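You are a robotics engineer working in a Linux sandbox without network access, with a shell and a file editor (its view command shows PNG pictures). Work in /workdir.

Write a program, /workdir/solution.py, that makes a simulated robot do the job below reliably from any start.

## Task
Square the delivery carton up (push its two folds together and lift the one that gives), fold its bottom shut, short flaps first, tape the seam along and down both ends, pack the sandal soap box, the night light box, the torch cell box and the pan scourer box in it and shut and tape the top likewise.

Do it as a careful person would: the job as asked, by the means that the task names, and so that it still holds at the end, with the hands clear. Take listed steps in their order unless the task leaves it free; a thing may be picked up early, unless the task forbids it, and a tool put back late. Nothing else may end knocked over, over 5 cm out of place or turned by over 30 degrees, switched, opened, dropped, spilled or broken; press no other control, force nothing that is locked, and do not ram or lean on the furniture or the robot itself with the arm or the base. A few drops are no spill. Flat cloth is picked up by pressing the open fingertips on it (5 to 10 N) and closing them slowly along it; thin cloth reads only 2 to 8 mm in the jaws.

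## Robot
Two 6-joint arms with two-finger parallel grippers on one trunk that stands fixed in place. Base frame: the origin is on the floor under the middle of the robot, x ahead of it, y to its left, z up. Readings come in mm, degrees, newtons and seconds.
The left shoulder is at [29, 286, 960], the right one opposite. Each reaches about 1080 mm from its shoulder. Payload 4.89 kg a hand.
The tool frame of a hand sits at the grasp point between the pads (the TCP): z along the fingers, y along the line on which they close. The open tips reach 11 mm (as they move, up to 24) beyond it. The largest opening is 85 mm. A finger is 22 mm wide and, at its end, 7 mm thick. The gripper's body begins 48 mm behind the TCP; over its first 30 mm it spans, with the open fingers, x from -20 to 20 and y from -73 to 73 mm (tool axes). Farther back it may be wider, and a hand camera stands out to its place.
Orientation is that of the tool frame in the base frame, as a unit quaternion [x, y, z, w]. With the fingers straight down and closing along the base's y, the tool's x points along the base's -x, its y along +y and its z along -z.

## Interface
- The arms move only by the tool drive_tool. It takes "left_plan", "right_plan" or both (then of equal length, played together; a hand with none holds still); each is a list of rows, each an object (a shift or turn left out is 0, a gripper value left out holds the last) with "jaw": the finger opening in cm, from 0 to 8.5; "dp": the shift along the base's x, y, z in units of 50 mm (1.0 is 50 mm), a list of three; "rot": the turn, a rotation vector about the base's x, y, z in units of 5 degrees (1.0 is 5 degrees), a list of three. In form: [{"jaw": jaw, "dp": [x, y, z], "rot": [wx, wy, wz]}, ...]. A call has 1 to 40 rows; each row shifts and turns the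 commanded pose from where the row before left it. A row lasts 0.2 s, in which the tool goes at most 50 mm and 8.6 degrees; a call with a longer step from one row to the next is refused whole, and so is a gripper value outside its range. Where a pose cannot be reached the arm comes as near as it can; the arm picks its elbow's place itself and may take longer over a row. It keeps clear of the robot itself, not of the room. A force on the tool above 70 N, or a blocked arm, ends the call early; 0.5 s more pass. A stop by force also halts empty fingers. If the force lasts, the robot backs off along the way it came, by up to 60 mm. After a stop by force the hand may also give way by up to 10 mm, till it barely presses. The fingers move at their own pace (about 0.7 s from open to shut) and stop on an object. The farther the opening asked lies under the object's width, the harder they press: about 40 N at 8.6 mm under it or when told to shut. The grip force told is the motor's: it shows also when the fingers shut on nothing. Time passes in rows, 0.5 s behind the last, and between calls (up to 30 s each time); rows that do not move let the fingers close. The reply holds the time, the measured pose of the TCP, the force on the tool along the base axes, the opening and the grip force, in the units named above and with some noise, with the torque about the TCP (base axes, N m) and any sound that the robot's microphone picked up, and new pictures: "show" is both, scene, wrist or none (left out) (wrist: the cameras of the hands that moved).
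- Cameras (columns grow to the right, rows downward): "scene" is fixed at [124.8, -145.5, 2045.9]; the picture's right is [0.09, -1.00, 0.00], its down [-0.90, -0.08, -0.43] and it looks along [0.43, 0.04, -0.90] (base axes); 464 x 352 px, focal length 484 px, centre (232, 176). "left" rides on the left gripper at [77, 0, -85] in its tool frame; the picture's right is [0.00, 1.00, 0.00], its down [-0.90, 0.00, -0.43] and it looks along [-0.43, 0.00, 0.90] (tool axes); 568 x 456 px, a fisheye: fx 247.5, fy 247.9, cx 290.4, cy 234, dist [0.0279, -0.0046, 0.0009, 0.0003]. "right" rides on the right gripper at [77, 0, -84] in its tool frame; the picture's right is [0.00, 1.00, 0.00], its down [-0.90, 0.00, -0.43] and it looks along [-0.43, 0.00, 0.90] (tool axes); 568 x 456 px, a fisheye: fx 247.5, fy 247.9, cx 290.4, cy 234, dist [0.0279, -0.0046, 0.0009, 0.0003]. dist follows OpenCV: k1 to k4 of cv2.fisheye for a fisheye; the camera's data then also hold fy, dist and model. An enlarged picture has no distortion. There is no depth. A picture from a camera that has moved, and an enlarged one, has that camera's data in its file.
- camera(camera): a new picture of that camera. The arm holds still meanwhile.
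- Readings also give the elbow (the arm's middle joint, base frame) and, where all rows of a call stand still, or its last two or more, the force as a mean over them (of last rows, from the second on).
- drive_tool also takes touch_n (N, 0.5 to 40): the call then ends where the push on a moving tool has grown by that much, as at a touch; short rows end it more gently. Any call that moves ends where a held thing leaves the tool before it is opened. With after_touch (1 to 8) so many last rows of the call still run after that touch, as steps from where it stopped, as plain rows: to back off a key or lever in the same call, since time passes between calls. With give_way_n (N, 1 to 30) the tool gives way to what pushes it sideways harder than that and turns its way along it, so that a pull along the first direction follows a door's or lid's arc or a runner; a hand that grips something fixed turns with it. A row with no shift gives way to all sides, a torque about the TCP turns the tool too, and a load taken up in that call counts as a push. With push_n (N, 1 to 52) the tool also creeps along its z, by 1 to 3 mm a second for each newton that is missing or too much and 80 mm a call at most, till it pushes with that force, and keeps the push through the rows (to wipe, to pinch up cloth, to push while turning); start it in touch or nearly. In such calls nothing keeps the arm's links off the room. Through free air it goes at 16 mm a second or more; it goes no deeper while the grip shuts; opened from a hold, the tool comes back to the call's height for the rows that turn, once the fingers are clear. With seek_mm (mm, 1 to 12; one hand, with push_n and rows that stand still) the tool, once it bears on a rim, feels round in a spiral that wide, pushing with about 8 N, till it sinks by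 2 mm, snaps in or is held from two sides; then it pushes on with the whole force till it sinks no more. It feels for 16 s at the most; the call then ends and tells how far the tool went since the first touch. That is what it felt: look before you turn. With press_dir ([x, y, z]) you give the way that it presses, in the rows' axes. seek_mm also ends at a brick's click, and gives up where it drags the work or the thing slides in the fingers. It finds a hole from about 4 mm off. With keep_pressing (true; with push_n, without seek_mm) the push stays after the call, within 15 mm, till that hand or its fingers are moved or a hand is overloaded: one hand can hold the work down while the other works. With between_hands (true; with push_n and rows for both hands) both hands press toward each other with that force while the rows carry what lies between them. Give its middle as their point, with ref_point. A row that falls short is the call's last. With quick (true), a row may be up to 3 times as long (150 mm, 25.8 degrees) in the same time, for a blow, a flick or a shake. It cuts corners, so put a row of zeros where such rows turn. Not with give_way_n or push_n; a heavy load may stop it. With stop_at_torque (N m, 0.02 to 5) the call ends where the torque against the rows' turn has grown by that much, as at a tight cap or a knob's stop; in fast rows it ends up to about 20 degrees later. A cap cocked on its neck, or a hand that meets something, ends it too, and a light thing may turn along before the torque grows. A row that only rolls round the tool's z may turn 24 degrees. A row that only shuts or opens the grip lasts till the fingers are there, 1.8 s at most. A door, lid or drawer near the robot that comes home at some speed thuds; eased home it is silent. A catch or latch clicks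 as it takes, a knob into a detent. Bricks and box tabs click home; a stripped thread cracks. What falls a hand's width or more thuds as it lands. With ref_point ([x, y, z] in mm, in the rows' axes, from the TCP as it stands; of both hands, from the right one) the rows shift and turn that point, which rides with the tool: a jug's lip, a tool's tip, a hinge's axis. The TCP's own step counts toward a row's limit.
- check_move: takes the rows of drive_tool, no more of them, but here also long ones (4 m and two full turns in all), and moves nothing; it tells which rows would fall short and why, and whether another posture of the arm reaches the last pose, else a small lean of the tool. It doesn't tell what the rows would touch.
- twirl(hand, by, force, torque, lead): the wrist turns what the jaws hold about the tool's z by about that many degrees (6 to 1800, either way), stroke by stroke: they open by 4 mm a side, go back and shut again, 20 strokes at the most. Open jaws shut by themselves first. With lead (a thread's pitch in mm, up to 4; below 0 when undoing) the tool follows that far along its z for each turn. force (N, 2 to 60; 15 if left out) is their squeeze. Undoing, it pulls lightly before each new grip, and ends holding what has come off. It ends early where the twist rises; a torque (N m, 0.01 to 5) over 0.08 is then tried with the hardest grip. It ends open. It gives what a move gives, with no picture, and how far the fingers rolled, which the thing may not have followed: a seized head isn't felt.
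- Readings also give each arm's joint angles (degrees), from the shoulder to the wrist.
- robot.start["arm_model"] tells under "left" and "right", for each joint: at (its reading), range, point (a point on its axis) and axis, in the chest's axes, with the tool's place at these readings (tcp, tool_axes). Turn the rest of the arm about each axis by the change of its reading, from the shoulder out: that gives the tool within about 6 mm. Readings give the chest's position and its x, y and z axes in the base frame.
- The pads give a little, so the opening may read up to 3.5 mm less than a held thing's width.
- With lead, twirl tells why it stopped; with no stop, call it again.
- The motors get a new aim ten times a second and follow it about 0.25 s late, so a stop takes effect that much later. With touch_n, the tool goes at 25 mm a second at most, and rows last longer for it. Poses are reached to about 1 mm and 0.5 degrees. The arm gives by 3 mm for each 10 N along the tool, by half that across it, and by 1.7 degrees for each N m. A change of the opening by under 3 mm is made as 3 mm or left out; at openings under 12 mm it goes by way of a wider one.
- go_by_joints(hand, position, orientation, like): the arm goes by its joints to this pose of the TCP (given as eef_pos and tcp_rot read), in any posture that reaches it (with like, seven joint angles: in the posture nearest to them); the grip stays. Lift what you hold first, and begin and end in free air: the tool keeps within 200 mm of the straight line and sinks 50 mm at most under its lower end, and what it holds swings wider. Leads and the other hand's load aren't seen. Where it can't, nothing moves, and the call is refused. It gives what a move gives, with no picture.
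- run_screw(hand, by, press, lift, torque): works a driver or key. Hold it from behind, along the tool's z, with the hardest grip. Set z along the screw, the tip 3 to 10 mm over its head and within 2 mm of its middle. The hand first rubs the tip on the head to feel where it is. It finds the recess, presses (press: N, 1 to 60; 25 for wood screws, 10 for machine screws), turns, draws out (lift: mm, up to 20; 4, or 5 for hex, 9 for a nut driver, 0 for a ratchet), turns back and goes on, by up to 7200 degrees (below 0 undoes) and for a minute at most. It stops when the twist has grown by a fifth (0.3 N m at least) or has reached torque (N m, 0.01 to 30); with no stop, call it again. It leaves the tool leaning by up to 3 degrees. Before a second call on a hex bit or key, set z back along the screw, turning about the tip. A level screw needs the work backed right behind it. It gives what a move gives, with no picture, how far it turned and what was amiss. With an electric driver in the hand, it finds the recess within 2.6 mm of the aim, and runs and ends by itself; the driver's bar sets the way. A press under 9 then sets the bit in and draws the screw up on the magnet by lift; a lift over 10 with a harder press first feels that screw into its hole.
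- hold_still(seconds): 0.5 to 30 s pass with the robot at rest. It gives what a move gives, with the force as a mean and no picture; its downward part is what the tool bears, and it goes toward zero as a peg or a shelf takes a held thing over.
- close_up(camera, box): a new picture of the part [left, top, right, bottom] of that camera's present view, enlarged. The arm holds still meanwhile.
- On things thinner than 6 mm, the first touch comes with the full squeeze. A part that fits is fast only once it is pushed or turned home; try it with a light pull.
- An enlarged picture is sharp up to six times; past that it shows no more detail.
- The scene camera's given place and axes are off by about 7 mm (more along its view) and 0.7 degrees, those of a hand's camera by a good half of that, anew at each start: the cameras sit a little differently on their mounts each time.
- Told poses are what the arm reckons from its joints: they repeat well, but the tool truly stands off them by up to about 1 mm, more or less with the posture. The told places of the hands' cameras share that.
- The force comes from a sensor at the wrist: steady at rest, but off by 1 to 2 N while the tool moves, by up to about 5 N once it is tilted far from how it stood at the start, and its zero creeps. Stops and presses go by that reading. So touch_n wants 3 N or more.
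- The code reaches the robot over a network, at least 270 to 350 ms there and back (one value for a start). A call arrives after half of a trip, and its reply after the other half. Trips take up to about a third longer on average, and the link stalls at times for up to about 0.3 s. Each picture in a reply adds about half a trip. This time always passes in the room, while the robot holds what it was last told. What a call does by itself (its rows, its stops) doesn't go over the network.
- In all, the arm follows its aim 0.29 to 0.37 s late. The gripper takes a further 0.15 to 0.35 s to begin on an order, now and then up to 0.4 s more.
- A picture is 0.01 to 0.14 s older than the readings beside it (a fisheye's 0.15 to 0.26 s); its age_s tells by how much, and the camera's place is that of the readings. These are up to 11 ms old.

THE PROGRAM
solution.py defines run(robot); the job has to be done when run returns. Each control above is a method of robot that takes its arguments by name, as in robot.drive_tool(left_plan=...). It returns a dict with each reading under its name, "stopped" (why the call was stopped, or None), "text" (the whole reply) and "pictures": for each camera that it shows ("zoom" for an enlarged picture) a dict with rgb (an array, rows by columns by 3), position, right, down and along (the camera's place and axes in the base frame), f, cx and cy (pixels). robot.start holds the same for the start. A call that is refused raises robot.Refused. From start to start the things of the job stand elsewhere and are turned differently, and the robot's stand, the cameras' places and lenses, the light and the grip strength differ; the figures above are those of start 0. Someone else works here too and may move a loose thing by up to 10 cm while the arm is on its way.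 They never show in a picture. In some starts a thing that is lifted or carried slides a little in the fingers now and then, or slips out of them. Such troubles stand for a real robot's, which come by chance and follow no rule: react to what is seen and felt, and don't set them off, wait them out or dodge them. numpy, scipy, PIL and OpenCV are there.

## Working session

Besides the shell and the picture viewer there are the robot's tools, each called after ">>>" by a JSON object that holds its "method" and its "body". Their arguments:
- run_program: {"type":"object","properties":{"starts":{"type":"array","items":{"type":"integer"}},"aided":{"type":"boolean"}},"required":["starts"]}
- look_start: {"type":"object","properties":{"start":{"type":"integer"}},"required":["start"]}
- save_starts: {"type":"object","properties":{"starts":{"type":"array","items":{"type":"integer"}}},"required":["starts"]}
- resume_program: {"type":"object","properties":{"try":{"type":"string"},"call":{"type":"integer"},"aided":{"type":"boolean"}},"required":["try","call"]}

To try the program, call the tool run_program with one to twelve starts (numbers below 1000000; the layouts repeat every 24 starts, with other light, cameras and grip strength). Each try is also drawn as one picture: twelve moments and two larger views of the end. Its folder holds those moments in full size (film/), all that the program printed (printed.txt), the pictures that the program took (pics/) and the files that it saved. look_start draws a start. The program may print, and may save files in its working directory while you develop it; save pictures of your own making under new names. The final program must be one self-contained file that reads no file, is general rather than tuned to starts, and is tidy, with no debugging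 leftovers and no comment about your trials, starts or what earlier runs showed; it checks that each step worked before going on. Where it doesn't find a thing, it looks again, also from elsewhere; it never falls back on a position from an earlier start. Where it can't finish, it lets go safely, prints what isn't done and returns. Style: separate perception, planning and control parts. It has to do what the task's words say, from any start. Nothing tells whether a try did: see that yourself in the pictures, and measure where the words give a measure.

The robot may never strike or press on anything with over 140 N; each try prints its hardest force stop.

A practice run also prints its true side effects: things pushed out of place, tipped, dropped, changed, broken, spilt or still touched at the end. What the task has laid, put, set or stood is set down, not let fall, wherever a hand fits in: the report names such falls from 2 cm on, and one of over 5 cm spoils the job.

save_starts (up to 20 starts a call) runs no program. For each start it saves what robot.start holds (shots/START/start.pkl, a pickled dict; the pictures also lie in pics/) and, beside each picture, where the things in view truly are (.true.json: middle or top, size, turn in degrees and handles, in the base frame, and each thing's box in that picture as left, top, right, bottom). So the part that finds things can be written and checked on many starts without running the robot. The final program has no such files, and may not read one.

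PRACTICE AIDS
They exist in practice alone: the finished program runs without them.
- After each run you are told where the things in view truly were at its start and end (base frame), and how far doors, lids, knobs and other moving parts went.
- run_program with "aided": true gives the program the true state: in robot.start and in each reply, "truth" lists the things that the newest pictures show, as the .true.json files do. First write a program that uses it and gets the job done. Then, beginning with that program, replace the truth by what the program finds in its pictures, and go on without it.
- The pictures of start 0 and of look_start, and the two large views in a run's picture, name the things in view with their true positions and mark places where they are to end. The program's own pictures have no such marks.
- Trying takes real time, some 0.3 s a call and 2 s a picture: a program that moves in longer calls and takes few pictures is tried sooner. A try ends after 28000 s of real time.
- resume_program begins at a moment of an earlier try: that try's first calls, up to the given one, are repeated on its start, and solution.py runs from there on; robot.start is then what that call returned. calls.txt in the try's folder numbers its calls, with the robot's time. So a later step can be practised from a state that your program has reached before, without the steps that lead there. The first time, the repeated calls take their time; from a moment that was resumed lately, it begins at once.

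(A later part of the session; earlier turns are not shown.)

```bash
cd /workdir && wc -l src/*.py && cat dev/build.sh
```

```text
   17 src/00_head.py
   87 src/10_geometry.py
   92 src/20_robot.py
   90 src/30_shapes.py
  291 src/40_vision.py
  166 src/45_scene.py
  328 src/50_manoeuvres.py
  150 src/55_planner.py
  155 src/60_control.py
  476 src/70_job.py
 1852 total
#!/bin/bash
# build.sh [tail files...]  -> solution.py
cd /workdir; cat src/[0-9]*.py "$@" > solution.py; python3 -m py_compile solution.py && wc -l solution.py
```

```bash
cd /workdir && cat src/00_head.py src/10_geometry.py src/20_robot.py src/30_shapes.py
```

```text
"""Square up a flat carton, shut and tape its bottom, pack four boxes, shut and tape its top.

Parts: geometry, the robot's model, the things' shapes, perception, planning, control, the job.
Lengths are in mm, angles in degrees, forces in N. A pose is a 4 x 4 matrix in the base frame.
"""
import contextlib
import functools
import itertools
import math
import re
from collections import namedtuple

import cv2
import numpy as np
from scipy.spatial import ConvexHull
from scipy.spatial.transform import Rotation

# ======================================================================================
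# Geometry
# ======================================================================================
X, Y, Z = np.eye(3)
HANDS = ("left", "right")


class Failed(Exception):
    """A step of the job could not be done."""


def sind(angle):
    return np.sin(np.radians(angle))


def cosd(angle):
    return np.cos(np.radians(angle))


def unit(v):
    v = np.asarray(v, float)
    return v / (np.linalg.norm(v, axis=-1, keepdims=True) + 1e-12)


def dot(a, b):
    return (a * b).sum(-1)


def wrap(angle, period=360):
    return (angle + period / 2) % period - period / 2


def heading(azimuth):
    return np.stack([cosd(azimuth), sind(azimuth), 0.0 * np.asarray(azimuth)], -1)


def pose_of(point, x, z):
    """Poses at `point` with the z axis along `z` and the x axis as near to `x` as can be."""
    point, x, z = np.broadcast_arrays(np.asarray(point, float), x, unit(z))
    x = unit(x - z * dot(x, z)[..., None])
    pose = np.zeros(point.shape[:-1] + (4, 4))
    pose[..., :3, :] = np.stack([x, np.cross(z, x), z, point], -1)
    pose[..., 3, 3] = 1
    return pose


def shift(v):
    return pose_of(v, X, Z)


def turn(rotvec):
    pose = np.eye(4)
    pose[:3, :3] = Rotation.from_rotvec(np.asarray(rotvec, float), degrees=True).as_matrix()
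    return pose


def planar(place, height):
    """Poses of things that stand level at places (x, y, yaw)."""
    place = np.asarray(place, float)
    return pose_of(place[..., :3] * [1, 1, 0] + height * Z, heading(place[..., 2]), Z)


def place_of(pose):
    return np.array([pose[0, 3], pose[1, 3], math.degrees(math.atan2(pose[1, 0], pose[0, 0]))])


def apply(pose, points):
    """Points [n, 3] carried by poses [..., 4, 4], as [..., n, 3]."""
    return points @ np.swapaxes(pose[..., :3, :3], -1, -2) + pose[..., None, :3, 3]


def difference(a, b):
    """Shift and rotation vector, along the base axes, that lead from pose a to pose b."""
    return b[:3, 3] - a[:3, 3], Rotation.from_matrix(b[:3, :3] @ a[:3, :3].T).as_rotvec(degrees=True)


def blend(a, b, t):
    move, rotvec = difference(a, b)
    pose = turn(rotvec * t) @ a
    pose[:3, 3] = a[:3, 3] + move * t
    return pose


def grid(*axes):
    return np.array(list(itertools.product(*axes)), float)


# ======================================================================================
# The robot's model: joints, and balls that cover each arm (the left mirrors the right)
# ======================================================================================
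SHOULDER = np.array([60.0, -420.0, 960.0])
SIDESTEP, UPPER_ARM, FOREARM, WRIST, TOOL = 134.0, 425.0, 392.0, 100.0, 242.0
JOINT_LOW = np.array([-120, -48, 12, -64, 12, -173])
JOINT_HIGH = np.array([120, 110, 158, 269, 145, 173])
MIRROR = {"left": np.array([1.0, -1.0, 1.0]), "right": np.ones(3)}


def tip_length(jaw):
    """How far the fingertips stand beyond the TCP."""
    return np.interp(jaw, [0, 20, 40, 52, 60, 70, 85], [24, 23.5, 21.7, 20, 18.5, 16, 11])


def inverse_kinematics(hand, pose):
    """Joint angles (elbow up) for poses, and the room left in reach and joint ranges, as mm."""
    x, z, tcp = (pose[..., :3, k] * MIRROR[hand] for k in (0, 2, 3))
    wrist = tcp - TOOL * z - SHOULDER
    radius = np.hypot(wrist[..., 0], wrist[..., 1])
    q1 = np.degrees(np.arctan2(wrist[..., 1], wrist[..., 0]) - np.arcsin(np.minimum(SIDESTEP / radius, 1)))
    ahead, side = heading(q1), heading(q1 + 90)
    link = unit(np.cross(z, side))
    end = wrist - WRIST * link
    out, up = dot(end, ahead), end[..., 2]
    span = np.hypot(out, up)
    q3 = np.arccos(np.clip((span ** 2 - UPPER_ARM ** 2 - FOREARM ** 2) / (2 * UPPER_ARM * FOREARM), -1, 1))
    q2 = np.arctan2(out, up) - np.arctan2(FOREARM * np.sin(q3), UPPER_ARM + FOREARM * np.cos(q3))
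    q4 = q2 + q3 - np.arctan2(-link[..., 2], dot(link, ahead))
    q5 = np.arccos(np.clip(dot(z, side), -1, 1))
    q6 = np.arctan2(dot(x, np.cross(link, z)), -dot(x, link))
    joints = np.concatenate([q1[..., None], np.degrees(np.stack([q2, q3, q4, q5, q6], -1))], -1)
    within = 4 * np.minimum(joints - JOINT_LOW, JOINT_HIGH - joints).min(-1)
    return joints, np.minimum.reduce([within, UPPER_ARM + FOREARM - 5 - span, radius - SIDESTEP - 15])


def forward_kinematics(hand, joints):
    """Tool poses for joint angles, and the points [..., 7, 3] between which the links run."""
    q1, q2, q3, q4, q5, q6 = np.moveaxis(np.asarray(joints, float)[..., None], -2, 0)
    ahead, side = heading(q1[..., 0]), heading(q1[..., 0] + 90)
    elbow = SHOULDER + UPPER_ARM * (ahead * sind(q2) + Z * cosd(q2))
    end = elbow + FOREARM * (ahead * sind(q2 + q3) + Z * cosd(q2 + q3))
    link = ahead * cosd(q2 + q3 - q4) - Z * sind(q2 + q3 - q4)
    z = side * cosd(q5) + np.cross(side, link) * sind(q5)
    x = -link * cosd(q6) + np.cross(link, z) * sind(q6)
    wrist = end + SIDESTEP * side + WRIST * link
    points = [SHOULDER + 138 * side, elbow + 138 * side, elbow + 7 * side, end + 7 * side,
              end + SIDESTEP * side, end + SIDESTEP * side - 18 * link, wrist]
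    mirror = MIRROR[hand]
    return pose_of((wrist + TOOL * z) * mirror, x * mirror, z * mirror), np.stack(points, -2) * mirror


LINKS = [(0, 1, 62, 60, 6), (2, 3, 52, 42, 8), (3, 4, 42, 42, 3), (5, 6, 42, 42, 3)]
LINK_MIX = np.array([np.eye(7)[a] * (1 - t) + np.eye(7)[b] * t
                     for a, b, _, _, n in LINKS for t in np.linspace(0, 1, n)])
LINK_RADII = np.concatenate([np.linspace(ra, rb, n) for _, _, ra, rb, n in LINKS])
ARM = slice(0, len(LINK_RADII) + 2)
FINGERS = slice(len(LINK_RADII) + 9, len(LINK_RADII) + 15)
Body = namedtuple("Body", "centres radii room")


def hand_balls(jaw):
    """Wrist, camera, gripper body and fingers as rows of x, y, z, radius in the tool frame."""
    balls = [(0, 0, -258, 41), (0, 0, -200, 41), (0, 0, -140, 40), (0, 0, -85, 28), (81, 0, -98, 19),
             (52, 0, -110, 14), (-37, 0, -100, 19)]
    for depth, out, radius in ((-65, 42 + jaw / 7, 20), (-32, jaw / 2 + 15, 16), (-8, jaw / 2 + 5, 12),
                               (tip_length(jaw) - 10, jaw / 2 + 3, 11)):
        balls += [(0, out, depth, radius), (0, -out, depth, radius)]
    return np.array(balls, float)


def ball_gap(a, b, part_a=slice(None), part_b=slice(None)):
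    """The least gap between two bodies (or parts of them)."""
    pa, pb = a.centres[..., part_a, :], b.centres[..., part_b, :]
    squared = dot(pa, pa)[..., None] + dot(pb, pb)[..., None, :] - 2 * pa @ np.swapaxes(pb, -1, -2)
    return (np.sqrt(np.maximum(squared, 0)) - a.radii[part_a, None] - b.radii[part_b]).min((-1, -2))


def arm_body(hand, pose, jaw, load=None):
    """The arm's balls at tool poses, and its room toward its limits and the robot's own body."""
    joints, room = inverse_kinematics(hand, pose)
    local = hand_balls(jaw) if load is None else np.vstack([hand_balls(jaw), load])
    links = LINK_MIX @ forward_kinematics(hand, joints)[1]
    body = Body(np.concatenate([links, apply(pose, local[:, :3])], -2), np.r_[LINK_RADII, local[:, 3]], None)
    x, y, z = np.moveaxis(body.centres[..., 9:, :], -1, 0)
    plate = np.hypot(np.hypot(np.maximum(x - 185, 0), np.maximum(abs(y) - 540, 0)), np.maximum(z - 797, 0))
    column = np.hypot(np.hypot(x - SHOULDER[0], abs(y) + SHOULDER[1]), np.maximum(z - 965, 0)) - 88
    trunk = (np.minimum(plate, column) - body.radii[9:]).min(-1)
    folded = ball_gap(body, body, slice(0, 4), slice(14, None)) - 22
    return body._replace(room=np.minimum.reduce([room, trunk, folded]))


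# ======================================================================================
# The things' shapes: lists of convex solids, in frames that lie on the table
# ======================================================================================
# The carton's frame has x along the seam. Its walls' mid-planes are at +-HALF_LENGTH, +-HALF_WIDTH.
HALF_LENGTH, HALF_WIDTH, HALF_WALL, FLAP, CARD = 112.0, 76.5, 51.0, 75.0, 3.4
RIM_ON_FLAPS = 2 * HALF_WALL + FLAP
RIM_ON_BOTTOM = 2 * HALF_WALL + CARD / 2
SHORT_DROP = 4.0  # the short flaps hinge this much nearer to the walls' middle than the long ones
FLAT = 2.0  # the short walls' angle as delivered
FLAT_MIDDLE = 75.0  # the flat carton's frame is under its lower long wall; its middle lies here

Goods = namedtuple("Goods", "name size hue")
SOAP = Goods("sandal soap box", (85, 52, 32), (0.27, 0.55))
NIGHT_LIGHT = Goods("night light box", (118, 42, 36), (0.44, -0.46))
TORCH_CELLS = Goods("torch cell box", (104, 52, 28), (-0.11, -0.10))
SCOURER = Goods("pan scourer box", (95, 50, 38), (-0.67, 0.31))
GOODS = (TORCH_CELLS, NIGHT_LIGHT, SOAP, SCOURER)
TRAY_FLOOR = 4.0

# The gun's frame lies under its handle, with x toward the nose and z up as it lies on its side.
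GUN_HEIGHT = 29.0
GUN_ROLLER = np.array([234.0, -35.0, 27.5])
ROLLER_RADIUS = 12.0


def cuboid(xs, ys, zs):
    return grid(xs, ys, zs)


def disc(x, y, radius, zs):
    rim = heading(np.arange(0, 360, 18)) * radius + [x, y, 0]
    return np.vstack([rim + z * Z for z in zs])


def panel(start, end, across):
    """A piece of card between two points, reaching `across` (a vector) to both sides."""
    face = unit(np.cross(np.subtract(end, start), across)) * CARD / 2
    return np.array([np.add(p, a * across + b * face) for p in (start, end) for a in (-1, 1) for b in (-1, 1)])


def tube_shape(angle):
    """The carton with all flaps straight, lying on a long wall, its short walls at `angle`."""
    opened = min(1.0, sind(angle) * 2)
    half, lift = 110 + 2 * opened, Z * 2 * (1 - opened)
    rise = (150 + 3 * opened) * (X * cosd(angle) + Z * sind(angle)) + 2 * lift
    a, b = Z * CARD / 2 - half * X, Z * CARD / 2 + half * X
    solids = []
    for start, end, drop in ((a, b, 0), (a + rise, b + rise, 0),
                             (a + lift, a + rise, SHORT_DROP), (b, b + rise - lift, SHORT_DROP)):
        inset = unit(end - start) * (3.5 + 1.8 * opened)
        solids += [panel(start, end, HALF_WALL * Y), panel(start + inset, end - inset, (HALF_WALL + FLAP - drop) * Y)]
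    return solids


def standing_shape(rim, short_a, short_b, long_a, long_b):
    """The carton upright, its four upper flaps folded inward by these angles."""
    u, v, foot = HALF_LENGTH + CARD / 2, HALF_WIDTH + CARD / 2, rim - 2 * HALF_WALL
    flap_u, flap_v = HALF_LENGTH - 5.3, HALF_WIDTH - 5.3
    solids = [cuboid((-u, u), (-v, v), (foot, rim)), cuboid((-flap_u, flap_u), (-v, v), (0, foot + 1)),
              cuboid((-u, u), (-flap_v, flap_v), (SHORT_DROP, foot + 5))]
    for inward, angle in ((X, short_a), (-X, short_b), (Y, long_a), (-Y, long_b)):
        is_short = inward[0] != 0
        hinge = -inward * [HALF_LENGTH, HALF_WIDTH, 0] + Z * (rim - SHORT_DROP * is_short)
        across = np.cross(Z, inward) * (flap_v if is_short else flap_u)
        solids.append(panel(hinge, hinge + FLAP * (Z * cosd(angle) + inward * sind(angle)), across))
    return solids


def lying_shape(open_side):
    """The carton on a long wall with one end shut, the open end toward y * open_side."""
    pose = shift(Z * (HALF_WIDTH + CARD / 2)) @ turn(-90 * open_side * X) @ shift(-Z * (RIM_ON_BOTTOM - HALF_WALL))
    return [apply(pose, solid) for solid in standing_shape(RIM_ON_BOTTOM, 0, 0, 0, 0)]


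def goods_shape(goods, floor):
    length, width, height = goods.size
    return [cuboid((-length / 2, length / 2), (-width / 2, width / 2), (floor, floor + height))]


def leaflet_face(across, up):
    """Points on the leaflet's leaning face: `across` in mm, `up` as a share of its height."""
    return np.array([(x, -96 + 151 * t, 265 * t) for x in across for t in up])


TRAY = [cuboid((-80, 80), (-160, 160), (0, 14))]
LEAFLET = [np.vstack([cuboid((-210, 210), (-96, 96), (0,)), leaflet_face((-210, 210), (1,)),
                      cuboid((-210, 210), (96,), (265,))])]
GUN_RED = [solid + GUN_HEIGHT * Z for solid in (cuboid((-56, 69.5), (-8.8, 8.8), (-13, 13)), disc(130.4, 25.8, 36.8, (23.4, 25.4)))]
GUN_ROLL = [disc(130.4, 25.8, 52, (4, 54))]
GUN_BULK = [cuboid((-58, 80), (-12, 12), (0, 46)), cuboid((76, 184), (-30, 79), (0, 58)), cuboid((180, 247), (-48, 20), (0, 55))]
```

```bash
cd /workdir && cat src/40_vision.py src/45_scene.py
```

```text
# ======================================================================================
# Perception: cameras, colours, and the fit of a shape's outline to pictures
# ======================================================================================
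def ramp(value, low, high):
    return np.clip((value - low) / (high - low), 0, 1).astype(np.float32)


def lookup(image, pixels):
    """The image's values at pixels [..., 2], 0 outside of it."""
    flat = np.clip(pixels.reshape(-1, 2), -9, 9999).astype(np.float32)
    padded = np.vstack([flat, np.zeros((-len(flat) % 1024, 2), np.float32)]).reshape(-1, 1024, 2)
    return cv2.remap(image, padded, None, cv2.INTER_LINEAR).ravel()[:len(flat)].reshape(pixels.shape[:-1])


class Camera:
    """What is learnt about one camera: its mount's error and the table's hue in its pictures."""

    def __init__(self):
        self.mount = np.zeros(6)
        self.table_hue = np.zeros(2)


class View:
    """One picture with its geometry and its maps of how much each pixel looks like a material."""

    def __init__(self, picture, camera):
        self.data, self.camera = picture, camera
        self.told = pose_of(picture["position"], np.array(picture["right"]), picture["along"])
        rgb = cv2.GaussianBlur(np.asarray(picture["rgb"], np.float32), (0, 0), 0.6)
        self.hue = -np.diff(np.log(rgb + 6), axis=-1)
        self.light = rgb.mean(-1) / np.percentile(rgb.mean(-1), 92)
        self.clipped = rgb.max(-1) > 250
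        self.maps = {}

    def pose(self, mount=None):
        mount = self.camera.mount if mount is None else mount
        return self.told @ shift(mount[:3]) @ turn(mount[3:])

    def project(self, points, mount=None):
        pose, data = self.pose(mount), self.data
        pose = pose.astype(points.dtype)
        x, y, z = np.moveaxis((points - pose[:3, 3]) @ pose[:3, :3], -1, 0)
        if data.get("model") == "fisheye":
            off_axis = np.hypot(x, y) + 1e-9
            angle = np.arctan2(off_axis, z)
            (k1, k2, k3, k4), square = map(float, data["dist"]), angle ** 2
            scale = angle * (1 + square * (k1 + square * (k2 + square * (k3 + square * k4)))) / off_axis
        else:
            scale = 1 / np.maximum(z, 1e-3)
        return np.stack([data["cx"] + data["f"] * x * scale, data["cy"] + data.get("fy", data["f"]) * y * scale], -1)

    def likeness(self, material):
        if material not in self.maps:
            self.maps[material] = self._classify(material)
        return self.maps[material]

    def _classify(self, material):
        red, yellow = np.moveaxis(self.hue - self.camera.table_hue, -1, 0)
        warm, light = red + yellow, self.light
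        if isinstance(material, Goods):
            distance = np.hypot(red - material.hue[0], yellow - material.hue[1])
            own = ramp(distance, 0.42, 0.25)
            if material is TORCH_CELLS:
                own = ramp(distance, 0.25, 0.12) * ramp(light, 0.55, 0.4)
            own = own * ramp(light, 0.04, 0.08)
            close_by = ramp(cv2.GaussianBlur(own, (0, 0), 4), 0.03, 0.1)
            stripe = ramp(light, 0.45, 0.6) * (1 - self.likeness("tray")) * (1 - self.likeness("table"))
            return np.maximum(own, close_by * stripe * (1 - self.likeness("card") * (material is not TORCH_CELLS)))
        rules = {
            "seen": lambda: np.maximum(ramp(light, 0.25, 0.36), ramp(np.hypot(red + 0.03, yellow + 0.11), 0.14, 0.24)),
            "above fingers": lambda: np.maximum(self.likeness("seen"), ramp(light, 0.03, 0.06) * self._upper_half()),
            "card": lambda: ramp(warm, 0.05, 0.25) * ramp(abs(red - 0.4 * warm), 0.25, 0.15),
            "red": lambda: ramp(red - 0.3 * yellow, 0.25, 0.65) * ramp(yellow, -0.35, -0.25),
            "roll": lambda: np.maximum(ramp(warm, 0.3, 0.6) * ramp(yellow, -0.35, -0.25), self.likeness("red")),
            "tray": lambda: ramp(warm, -0.3, -0.55) * ramp(yellow, -0.05, -0.2),
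            "table": lambda: (np.maximum(ramp(abs(warm - 0.01), 0.11, 0.06), self.clipped * ramp(warm, -0.13, -0.09))
                              * ramp(abs(red), 0.12, 0.08) * ramp(light, 0.3, 0.45)),
            "paper": lambda: np.maximum(ramp(warm, -0.04, -0.1), self.clipped) * ramp(light, 0.45, 0.6),
            "print": lambda: ramp(warm, -0.06, 0.06),
        }
        return rules[material]().astype(np.float32)

    def known(self, material):
        """Where a pixel tells something: the robot's dark parts hide all but dark goods."""
        if material == "table":
            return self.likeness("seen") * np.where(self.clipped, np.float32(0.2), np.float32(1))
        return self.likeness("above fingers" if material is TORCH_CELLS else "seen")

    def _upper_half(self):
        rows = np.arange(len(self.light))[:, None]
        return (rows < self.data["cy"] + 15) | (self.data.get("model") != "fisheye")


def learn_table_hue(views):
    """The table is the largest bright, faintly warm surface in a camera's first pictures."""
    for camera in {view.camera for view in views}:
        hues = np.vstack([v.hue[(v.light > 0.6) & ~v.clipped] for v in views if v.camera is camera])
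        warm = hues.sum(1)
        centres = np.arange(0.06, 0.3, 0.01)
        best = centres[np.argmax([(abs(warm - c) < 0.025).sum() for c in centres])]
        camera.table_hue = np.median(hues[abs(warm - best) < 0.03], axis=0)


def outline(view, solids, spacing):
    """Samples on the solids' common outline: weights of the corners, and directions along and out."""
    corners = np.vstack(solids)
    eye = view.pose()[:3, 3]
    gaze = pose_of(eye, X + 0.3 * Y, corners.mean(0) - eye)

    def flatten(points):
        local = (points - eye) @ gaze[:3, :3]
        return 300 * local[..., :2] / np.maximum(local[..., 2:], 5)

    weights, tangents, outwards, hulls, first = [], [], [], [], 0
    for solid in solids:
        hull = first + cv2.convexHull(flatten(solid).astype(np.float32), returnPoints=False).ravel()
        hulls.append(flatten(corners[hull]))
        for a, b in zip(hull, np.roll(hull, -1)):
            count = max(1, int(np.linalg.norm(corners[b] - corners[a]) / spacing))
            t = (np.arange(count) + 0.5) / count
            block = np.zeros((count, len(corners)))
            block[:, a], block[:, b] = 1 - t, t
            out = unit(np.cross(corners[b] - corners[a], corners[a] - eye))
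            weights.append(block)
            tangents += [unit(corners[b] - corners[a])] * count
            outwards += [out * np.sign(out @ (corners[a] - solid.mean(0)))] * count
        first += len(solid)
    weights, tangents, outwards = np.vstack(weights), np.array(tangents), np.array(outwards)
    beside = flatten(weights @ corners + 0.8 * outwards)
    free = np.ones(len(weights), bool)
    for hull in hulls:
        edges, offsets = np.roll(hull, -1, 0) - hull, beside[:, None] - hull
        side = edges[:, 0] * offsets[..., 1] - edges[:, 1] * offsets[..., 0]
        free &= (side > 0).any(1) & (side < 0).any(1)
    return weights[free], tangents[free], outwards[free]


def silhouette(parts, rim):
    """Marks for `search`: the material lies just inside of each part's outline and not just outside."""
    def marks(view, pose):
        found = []
        for material, solids in parts:
            solids = [apply(pose, solid) for solid in solids]
            corners = np.vstack(solids)
            weights, _, out = outline(view, solids, np.ptp(corners, axis=0).max() / 12)
            found += [(weights @ corners - 0.8 * rim * out, material, 1), (weights @ corners + rim * out, material, -1)]
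            if len(parts) == 1:
                found.append(((weights @ corners + corners.mean(0)) / 2, material, 0.5))
        return found
    return marks


def leaflet_marks(_, pose):
    """The leaflet has two rows of four brown drawings on white paper, and table before it."""
    columns = np.array([-146, -48, 51, 149])
    drawings = leaflet_face(np.r_[columns - 18, columns + 18], (0.2, 0.28, 0.62, 0.72))
    paper = np.vstack([leaflet_face(np.arange(-195, 196, 30), (0.06, 0.4)), leaflet_face((-202, 202), (0.2, 0.3, 0.6, 0.7))])
    before = grid(np.arange(-195, 196, 30), [-112], [0])
    return [(apply(pose, drawings), "print", 1), (apply(pose, paper), "paper", 1), (apply(pose, before), "paper", -0.5)]


def search(views, marks, height, centre, reach, yaws, step):
    """The place, within `reach` of `centre`, at which the marks fall best on their materials."""
    steps = np.arange(-reach, reach + 1, step)
    offsets = grid(steps, steps, [0])
    scores = np.zeros((len(yaws), len(offsets)))
    for (k, yaw), view in itertools.product(enumerate(yaws), views):
        for points, material, weight in marks(view, planar([*centre, yaw], height)):
            pixels = view.project((points + offsets[:, None]).astype(np.float32))
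            votes = (lookup(view.likeness(material), pixels) - 0.5) * lookup(view.known(material), pixels)
            scores[k] += weight * votes.mean(1) / len(views)
    k, best = np.unravel_index(scores.argmax(), scores.shape)
    return np.array([*(offsets[best, :2] + centre), yaws[k]]), scores.max()


def find_edges(view, material, points, tangents, outwards, reach):
    """For outline samples: the material's nearest edge pixel, its weighted normal, whether found, whether in sight."""
    pixels = view.project(points)
    normals = unit(view.project(points + tangents) - pixels)[:, ::-1] * [1, -1]
    per_mm = dot(view.project(points + outwards) - pixels, normals)
    normals, per_mm = normals * np.sign(per_mm)[:, None], abs(per_mm)
    limit = np.clip(reach * per_mm, 2, 20)
    steps = np.arange(-limit.max() - 3, limit.max() + 3.1, 0.5)
    line = pixels[:, None] + steps[:, None] * normals[:, None]
    along = normals[:, None, ::-1] * [1, -1]
    profile = sum(lookup(view.likeness(material), line + k * along) for k in (-1, 0, 1)) / 3
    drop = cv2.filter2D(profile, -1, np.array([[1, 1, 1, 1, 0, -1, -1, -1, -1]]) / 4, borderType=cv2.BORDER_REPLICATE)
    known = cv2.erode(lookup(view.known(material), line), np.ones((1, 13)))
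    merit = drop * (known > 0.3) * (abs(steps) <= limit[:, None]) * (1 - 0.3 * (steps / limit[:, None]) ** 2)
    best = merit.argmax(1)
    near = (abs(steps - steps[best, None]) <= 1) * np.maximum(drop, 1e-6) ** 2
    offset = (near * steps).sum(1) / near.sum(1)
    visible = known[:, np.argmin(abs(steps))] > 0.3
    return pixels + offset[:, None] * normals, normals / np.hypot(1, per_mm)[:, None], merit.max(1) > 0.3, visible


Fit = namedtuple("Fit", "values share spread")


def fit(views, parts, start, sigma, reaches=(12, 8, 5, 3, 3), calibrate=False):
    """Refine a shape's values so that its outline lies on the edges in the views.

    `parts` is a list of (material, function from the values to solids); `sigma` says how far the
    values may stray from `start`. With `calibrate` the cameras' mounts are fitted too. Returns the
    values, the share of the visible outline that was met, and the values' remaining spread.
    """
    cameras = list(dict.fromkeys(view.camera for view in views)) if calibrate else []
    count = len(start)
    prior = np.r_[start, np.zeros(6 * len(cameras))]
    sigma = np.r_[sigma, [3, 3, 4, 0.4, 0.4, 0.4] * len(cameras)]
    values = np.concatenate([start] + [camera.mount for camera in cameras]).astype(float)
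    for reach in reaches:
        marks, visible = [], 0
        for (k, (material, shape)), view in itertools.product(enumerate(parts), views):
            solids = shape(values[:count])
            weights, tangents, outwards = outline(view, solids, 7)
            edge, normal, found, seen = find_edges(view, material, weights @ np.vstack(solids), tangents, outwards, reach)
            marks.append((k, view, weights[found], edge[found], normal[found]))
            visible += (seen | found).sum()

        def residuals(trial):
            corners = [np.vstack(shape(trial[:count])) for _, shape in parts]
            mounts = dict(zip(cameras, trial[count:].reshape(-1, 6)))
            return np.concatenate([dot(view.project(weights @ corners[k], mounts.get(view.camera)) - edge, normal)
                                   for k, view, weights, edge, normal in marks])

        miss = residuals(values)
        slope = np.column_stack([(residuals(values + step) - miss) / 0.05 for step in 0.05 * np.eye(len(values))])
        change = np.zeros(len(values))
        for _ in range(4):
            trust = 0.25 / (1 + ((miss + slope @ change) / (0.4 + 0.15 * reach)) ** 2)
            information = slope.T @ (trust[:, None] * slope) + np.diag(1 / sigma ** 2)
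            change = np.linalg.solve(information, (prior - values) / sigma ** 2 - slope.T @ (trust * miss))
        values = values + change
        for camera, mount in zip(cameras, values[count:].reshape(-1, 6)):
            camera.mount = mount
    met = (abs(miss + slope @ change) < 1.5).sum()
    return Fit(values[:count], met / max(visible, 20), np.sqrt(np.diag(np.linalg.inv(information)))[:count])


def placed(shape, height):
    """A function from (x, y, yaw, further values of the shape) to its solids in the base frame."""
    def solids(values):
        pose = planar(values[:3], height)
        return [apply(pose, solid) for solid in (shape(*values[3:]) if callable(shape) else shape)]
    return solids


# The table as a map of cells, seen from above.
CELL = 8.0
MAP = np.stack(np.meshgrid(np.arange(150, 1300, CELL), np.arange(-1000, 800, CELL), 0, indexing="ij"), -1)[:, :, 0]


def plan_views(views, material, height):
    """For each view, the material's map on a level plane, and where that view tells something."""
    pixels = [view.project(MAP + height * Z) for view in views]
    return (np.array([lookup(view.likeness(material), p) for view, p in zip(views, pixels)]),
            np.array([lookup(view.known(material), p) for view, p in zip(views, pixels)]))


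def plan_view(views, material, height):
    like, known = plan_views(views, material, height)
    return (like * known).sum(0) / (known.sum(0) + 0.5)


def densest(chart, size):
    """The middle of the patch of this size that holds the most of a map."""
    blurred = cv2.GaussianBlur(chart.astype(np.float32), (0, 0), size / 3 / CELL)
    return MAP[np.unravel_index(blurred.argmax(), blurred.shape)][:2]


def table_height_by_sight(views):
    """The height at which the views agree best on where card lies."""
    def agreement(height):
        like, known = plan_views(views, "card", height)
        both = (like * known).sum(0) ** 2 - ((like * known) ** 2).sum(0)
        return both.sum() / ((like * known * (known.sum(0) - known)).sum() + 1)
    return max(np.arange(600.0, 900, 10), key=agreement) - 10


def table_outline(views, height):
    """The table top as a rectangle: its pose and its half sizes."""
    top = cv2.morphologyEx((plan_view(views, "table", height) > 0.5).astype(np.uint8), cv2.MORPH_OPEN, np.ones((5, 5)))
    if not top.any():
        raise Failed("the table is not in sight")
    _, labels, stats, _ = cv2.connectedComponentsWithStats(cv2.dilate(top, np.ones((9, 9))))
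    cells = MAP[(labels == 1 + stats[1:, cv2.CC_STAT_AREA].argmax()) & (top > 0)]
    centre, size, yaw = cv2.minAreaRect(cells[:, :2].astype(np.float32))
    return planar([*centre, yaw], height), np.array(size) / 2


# ======================================================================================
# Perception: the things on the table
# ======================================================================================
GOOD_SHARE, POOR_SHARE = 0.75, 0.4


class Thing:
    """What is believed of a thing: its place, its form (such as flap angles) and its looks."""

    def __init__(self, name, parts=(), size=50, bulk=None, period=180):
        self.name, self.size, self.bulk, self.period = name, size, bulk, period
        self.place, self.views = None, []
        self.become(parts)

    def become(self, parts, form=(), play=()):
        """`parts` pairs materials with shapes (solids, or functions of the form); `play` is the form's spread."""
        self.parts, self.form, self.play = parts, np.array(form, float), np.array(play, float)
        self.views = []

    def looks(self):
        return [(material, shape(*self.form) if callable(shape) else shape) for material, shape in self.parts]

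    def solids(self):
        return self.bulk or self.looks()[0][1]


class Scene:
    """The table and the things on it."""

    def __init__(self):
        self.height, self.table = None, None
        self.carton = Thing("carton", [("card", tube_shape(FLAT))], 200)
        self.gun = Thing("tape gun", [("red", GUN_RED), ("roll", GUN_ROLL + GUN_RED)], 200, GUN_BULK, 360)
        self.tray = Thing("tray", [("tray", TRAY)], 200)
        self.leaflet = Thing("leaflet", bulk=LEAFLET)
        self.boxes = [Thing(goods.name, [(goods, goods_shape(goods, TRAY_FLOOR))]) for goods in GOODS]

    def things(self):
        return [thing for thing in (self.carton, self.gun, self.tray, self.leaflet, *self.boxes) if thing.place is not None]

    def pose(self, thing):
        return planar(thing.place, self.height)

    def room_on_table(self, points):
        pose, half = self.table
        return (half - abs((points - pose[:3, 3]) @ pose[:3, :2])).min(-1)

    def _fit(self, thing, views, place, calibrate=False):
        parts = [(material, placed(shape, self.height)) for material, shape in thing.parts]
        return fit(views, parts, np.r_[place, thing.form], np.r_[25, 25, 12, thing.play], calibrate=calibrate)

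    def _search(self, thing, views, centre, reach, yaws, calibrate=False):
        """The best fit that begins from a search; each quarter of the yaws gets its own."""
        step = 12 if thing.parts[0][0] in ("card", "tray") else 8
        marks, results = silhouette(thing.looks(), step), []
        for sector in np.array_split(yaws, max(1, len(yaws) // 7)):
            place, score = search(views, marks, self.height, centre, reach, sector, step)
            results.append((score, search(views, marks, self.height, place[:2], step, place[2] + np.arange(-9, 10, 3), step / 3)))
        results.sort(key=lambda entry: -entry[1][1])
        fits = [self._fit(thing, views, place, calibrate) for _, (place, _) in results[:1 if calibrate else 3]]
        return max(fits, key=lambda result: result.share)

    def _locate(self, thing, views):
        """The best fit near where a thing was, and how far its rim would have moved."""
        result = self._fit(thing, views, thing.place)
        if result.share < GOOD_SHARE:
            elsewhere = self._search(thing, views, thing.place[:2], 132, thing.place[2] + np.arange(-48, 49, 12))
            result = elsewhere if elsewhere.share > result.share + 0.08 else result
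        change = result.values[:3] - thing.place
        return result, np.linalg.norm(change[:2]) + thing.size / 130 * abs(change[2])

    def _adopt(self, thing, result, views):
        if result.share >= POOR_SHARE:
            thing.place, thing.form, thing.views = result.values[:3], result.values[3:], views
        return result.share >= POOR_SHARE

    def discover(self, thing, views, calibrate=False):
        """Look for a thing anywhere on the table, or a box anywhere about the tray."""
        chart = plan_view(views, thing.parts[0][0], self.height + 15) * (self.room_on_table(MAP) > -20)
        if thing in self.boxes and self.tray.place is not None:
            chart *= np.linalg.norm(MAP[..., :2] - self.tray.place[:2], axis=-1) < 300
        yaws = np.arange(0, thing.period, 12) + (0 if thing.place is None else thing.place[2] - thing.period / 2)
        return self._adopt(thing, self._search(thing, views, densest(chart, thing.size), 40 + thing.size / 2, yaws, calibrate), [])

    def follow(self, thing, views):
        """Find a thing near where it was. Returns how far it has moved, or None if it is not seen."""
        result, shifted = self._locate(thing, views)
        return shifted if self._adopt(thing, result, views) else None

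    def confirm(self, thing, views):
        """Whether close views show a thing where it was seen last. If so, they refine its place."""
        result, shifted = self._locate(thing, views)
        if result.share < POOR_SHARE or shifted > 8:
            return False
        views = thing.views[:4] + views
        return self._adopt(thing, self._fit(thing, views, thing.place), views)

    def survey(self, views):
        """Find the table and all things, and learn the cameras' errors from the flat carton. Returns what is missing."""
        learn_table_hue(views)
        self.height = table_height_by_sight(views)
        self.table = table_outline(views, self.height)
        if not self.discover(self.carton, views, calibrate=True):
            return [self.carton]
        self._find_slots(views)
        result = fit(views, [("card", lambda values: placed(tube_shape(FLAT), values[3])(values[:3]))],
                     np.r_[self.carton.place, self.height], [25, 25, 12, 15], calibrate=True)
        self.carton.place, self.height = result.values[:3], result.values[3]
        missing = [thing for thing in (self.tray, self.gun, *self.boxes) if not self.discover(thing, views)]
        place, score = search(views, leaflet_marks, self.height, self.table[0][:2, 3], 400, np.arange(-170, -9, 10), 16)
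        if score < 0.4:
            return missing + [self.leaflet]
        self.leaflet.place, _ = search(views, leaflet_marks, self.height, place[:2], 20, place[2] + np.arange(-8, 9, 2), 4)
        return missing

    def correct_height(self, height, views):
        """Fit the survey anew to the table's height as it was felt."""
        self.height = height
        for thing in (self.carton, self.tray, self.gun, *self.boxes):
            self._adopt(thing, self._fit(thing, views, thing.place, calibrate=thing is self.carton), [])

    def _find_slots(self, views):
        """The flat carton's outline is the same when turned round; the slots between its upper flaps are not."""
        def darkness(place):
            slot, beside = (apply(planar(place, self.height), grid(xs, (-105, -90, -75, 75, 90, 105), [10]))
                            for xs in ((37, 40, 43), (26, 54)))
            return sum(lookup(view.light, view.project(beside)).mean() - lookup(view.light, view.project(slot)).mean()
                       for view in views)

        place = self.carton.place
        best = max((place, place + 180 * Z + 2 * FLAT_MIDDLE * heading(place[2])), key=darkness)
        self.carton.place = np.array([*best[:2], wrap(best[2])])


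def gun_in_hand(views, tool, grip):
    """The tool's pose in the gun's frame as the views show it, or None. `grip` is how it was seen last."""
    def regrip(values):
        return grip @ shift(values[:3]) @ turn(values[3:])

    def part(solids):
        return lambda values: [apply(tool @ np.linalg.inv(regrip(values)), solid) for solid in solids]

    result = fit(views, [("red", part(GUN_RED))], np.zeros(6), [6, 1, 6, 0.7, 4, 0.7], reaches=(14, 12, 8, 5, 3, 3))
    return regrip(result.values) if result.share > POOR_SHARE else None


def untaped(views, frame, rim):
    """The stretches of the seam and the end walls on which no view shows a band unlike the card beside it."""
    end, top = HALF_LENGTH + CARD / 2, rim + CARD / 2
    stretches = {"the seam": (grid(np.arange(-100, 101, 20), [0], [top]), Z),
                 "the left end": (grid([-end], [0], top - np.array([10, 22, 34])), -X),
                 "the right end": (grid([end], [0], top - np.array([10, 22, 34])), X)}
    bare = []
    for name, (points, normal) in stretches.items():
        contrasts = []
        for view in views:
            if unit(view.pose()[:3, 3] - apply(frame, points).mean(0)) @ frame[:3, :3] @ normal > 0.1:
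                pixels = view.project(apply(frame, points[:, None] + Y * column([-10, 10, -42, 42])))
                colours = np.stack([lookup(np.ascontiguousarray(layer), pixels)
                                    for layer in (*np.moveaxis(view.hue, -1, 0), 0.3 * np.log(view.light + 0.02))], -1)
                contrasts.append(np.linalg.norm(colours[:, :2] - colours[:, 2:], axis=-1))
        if contrasts and (np.max(contrasts, axis=0).min(-1) < 0.06).mean() > 0.15:
            bare.append(name)
    return bare
```

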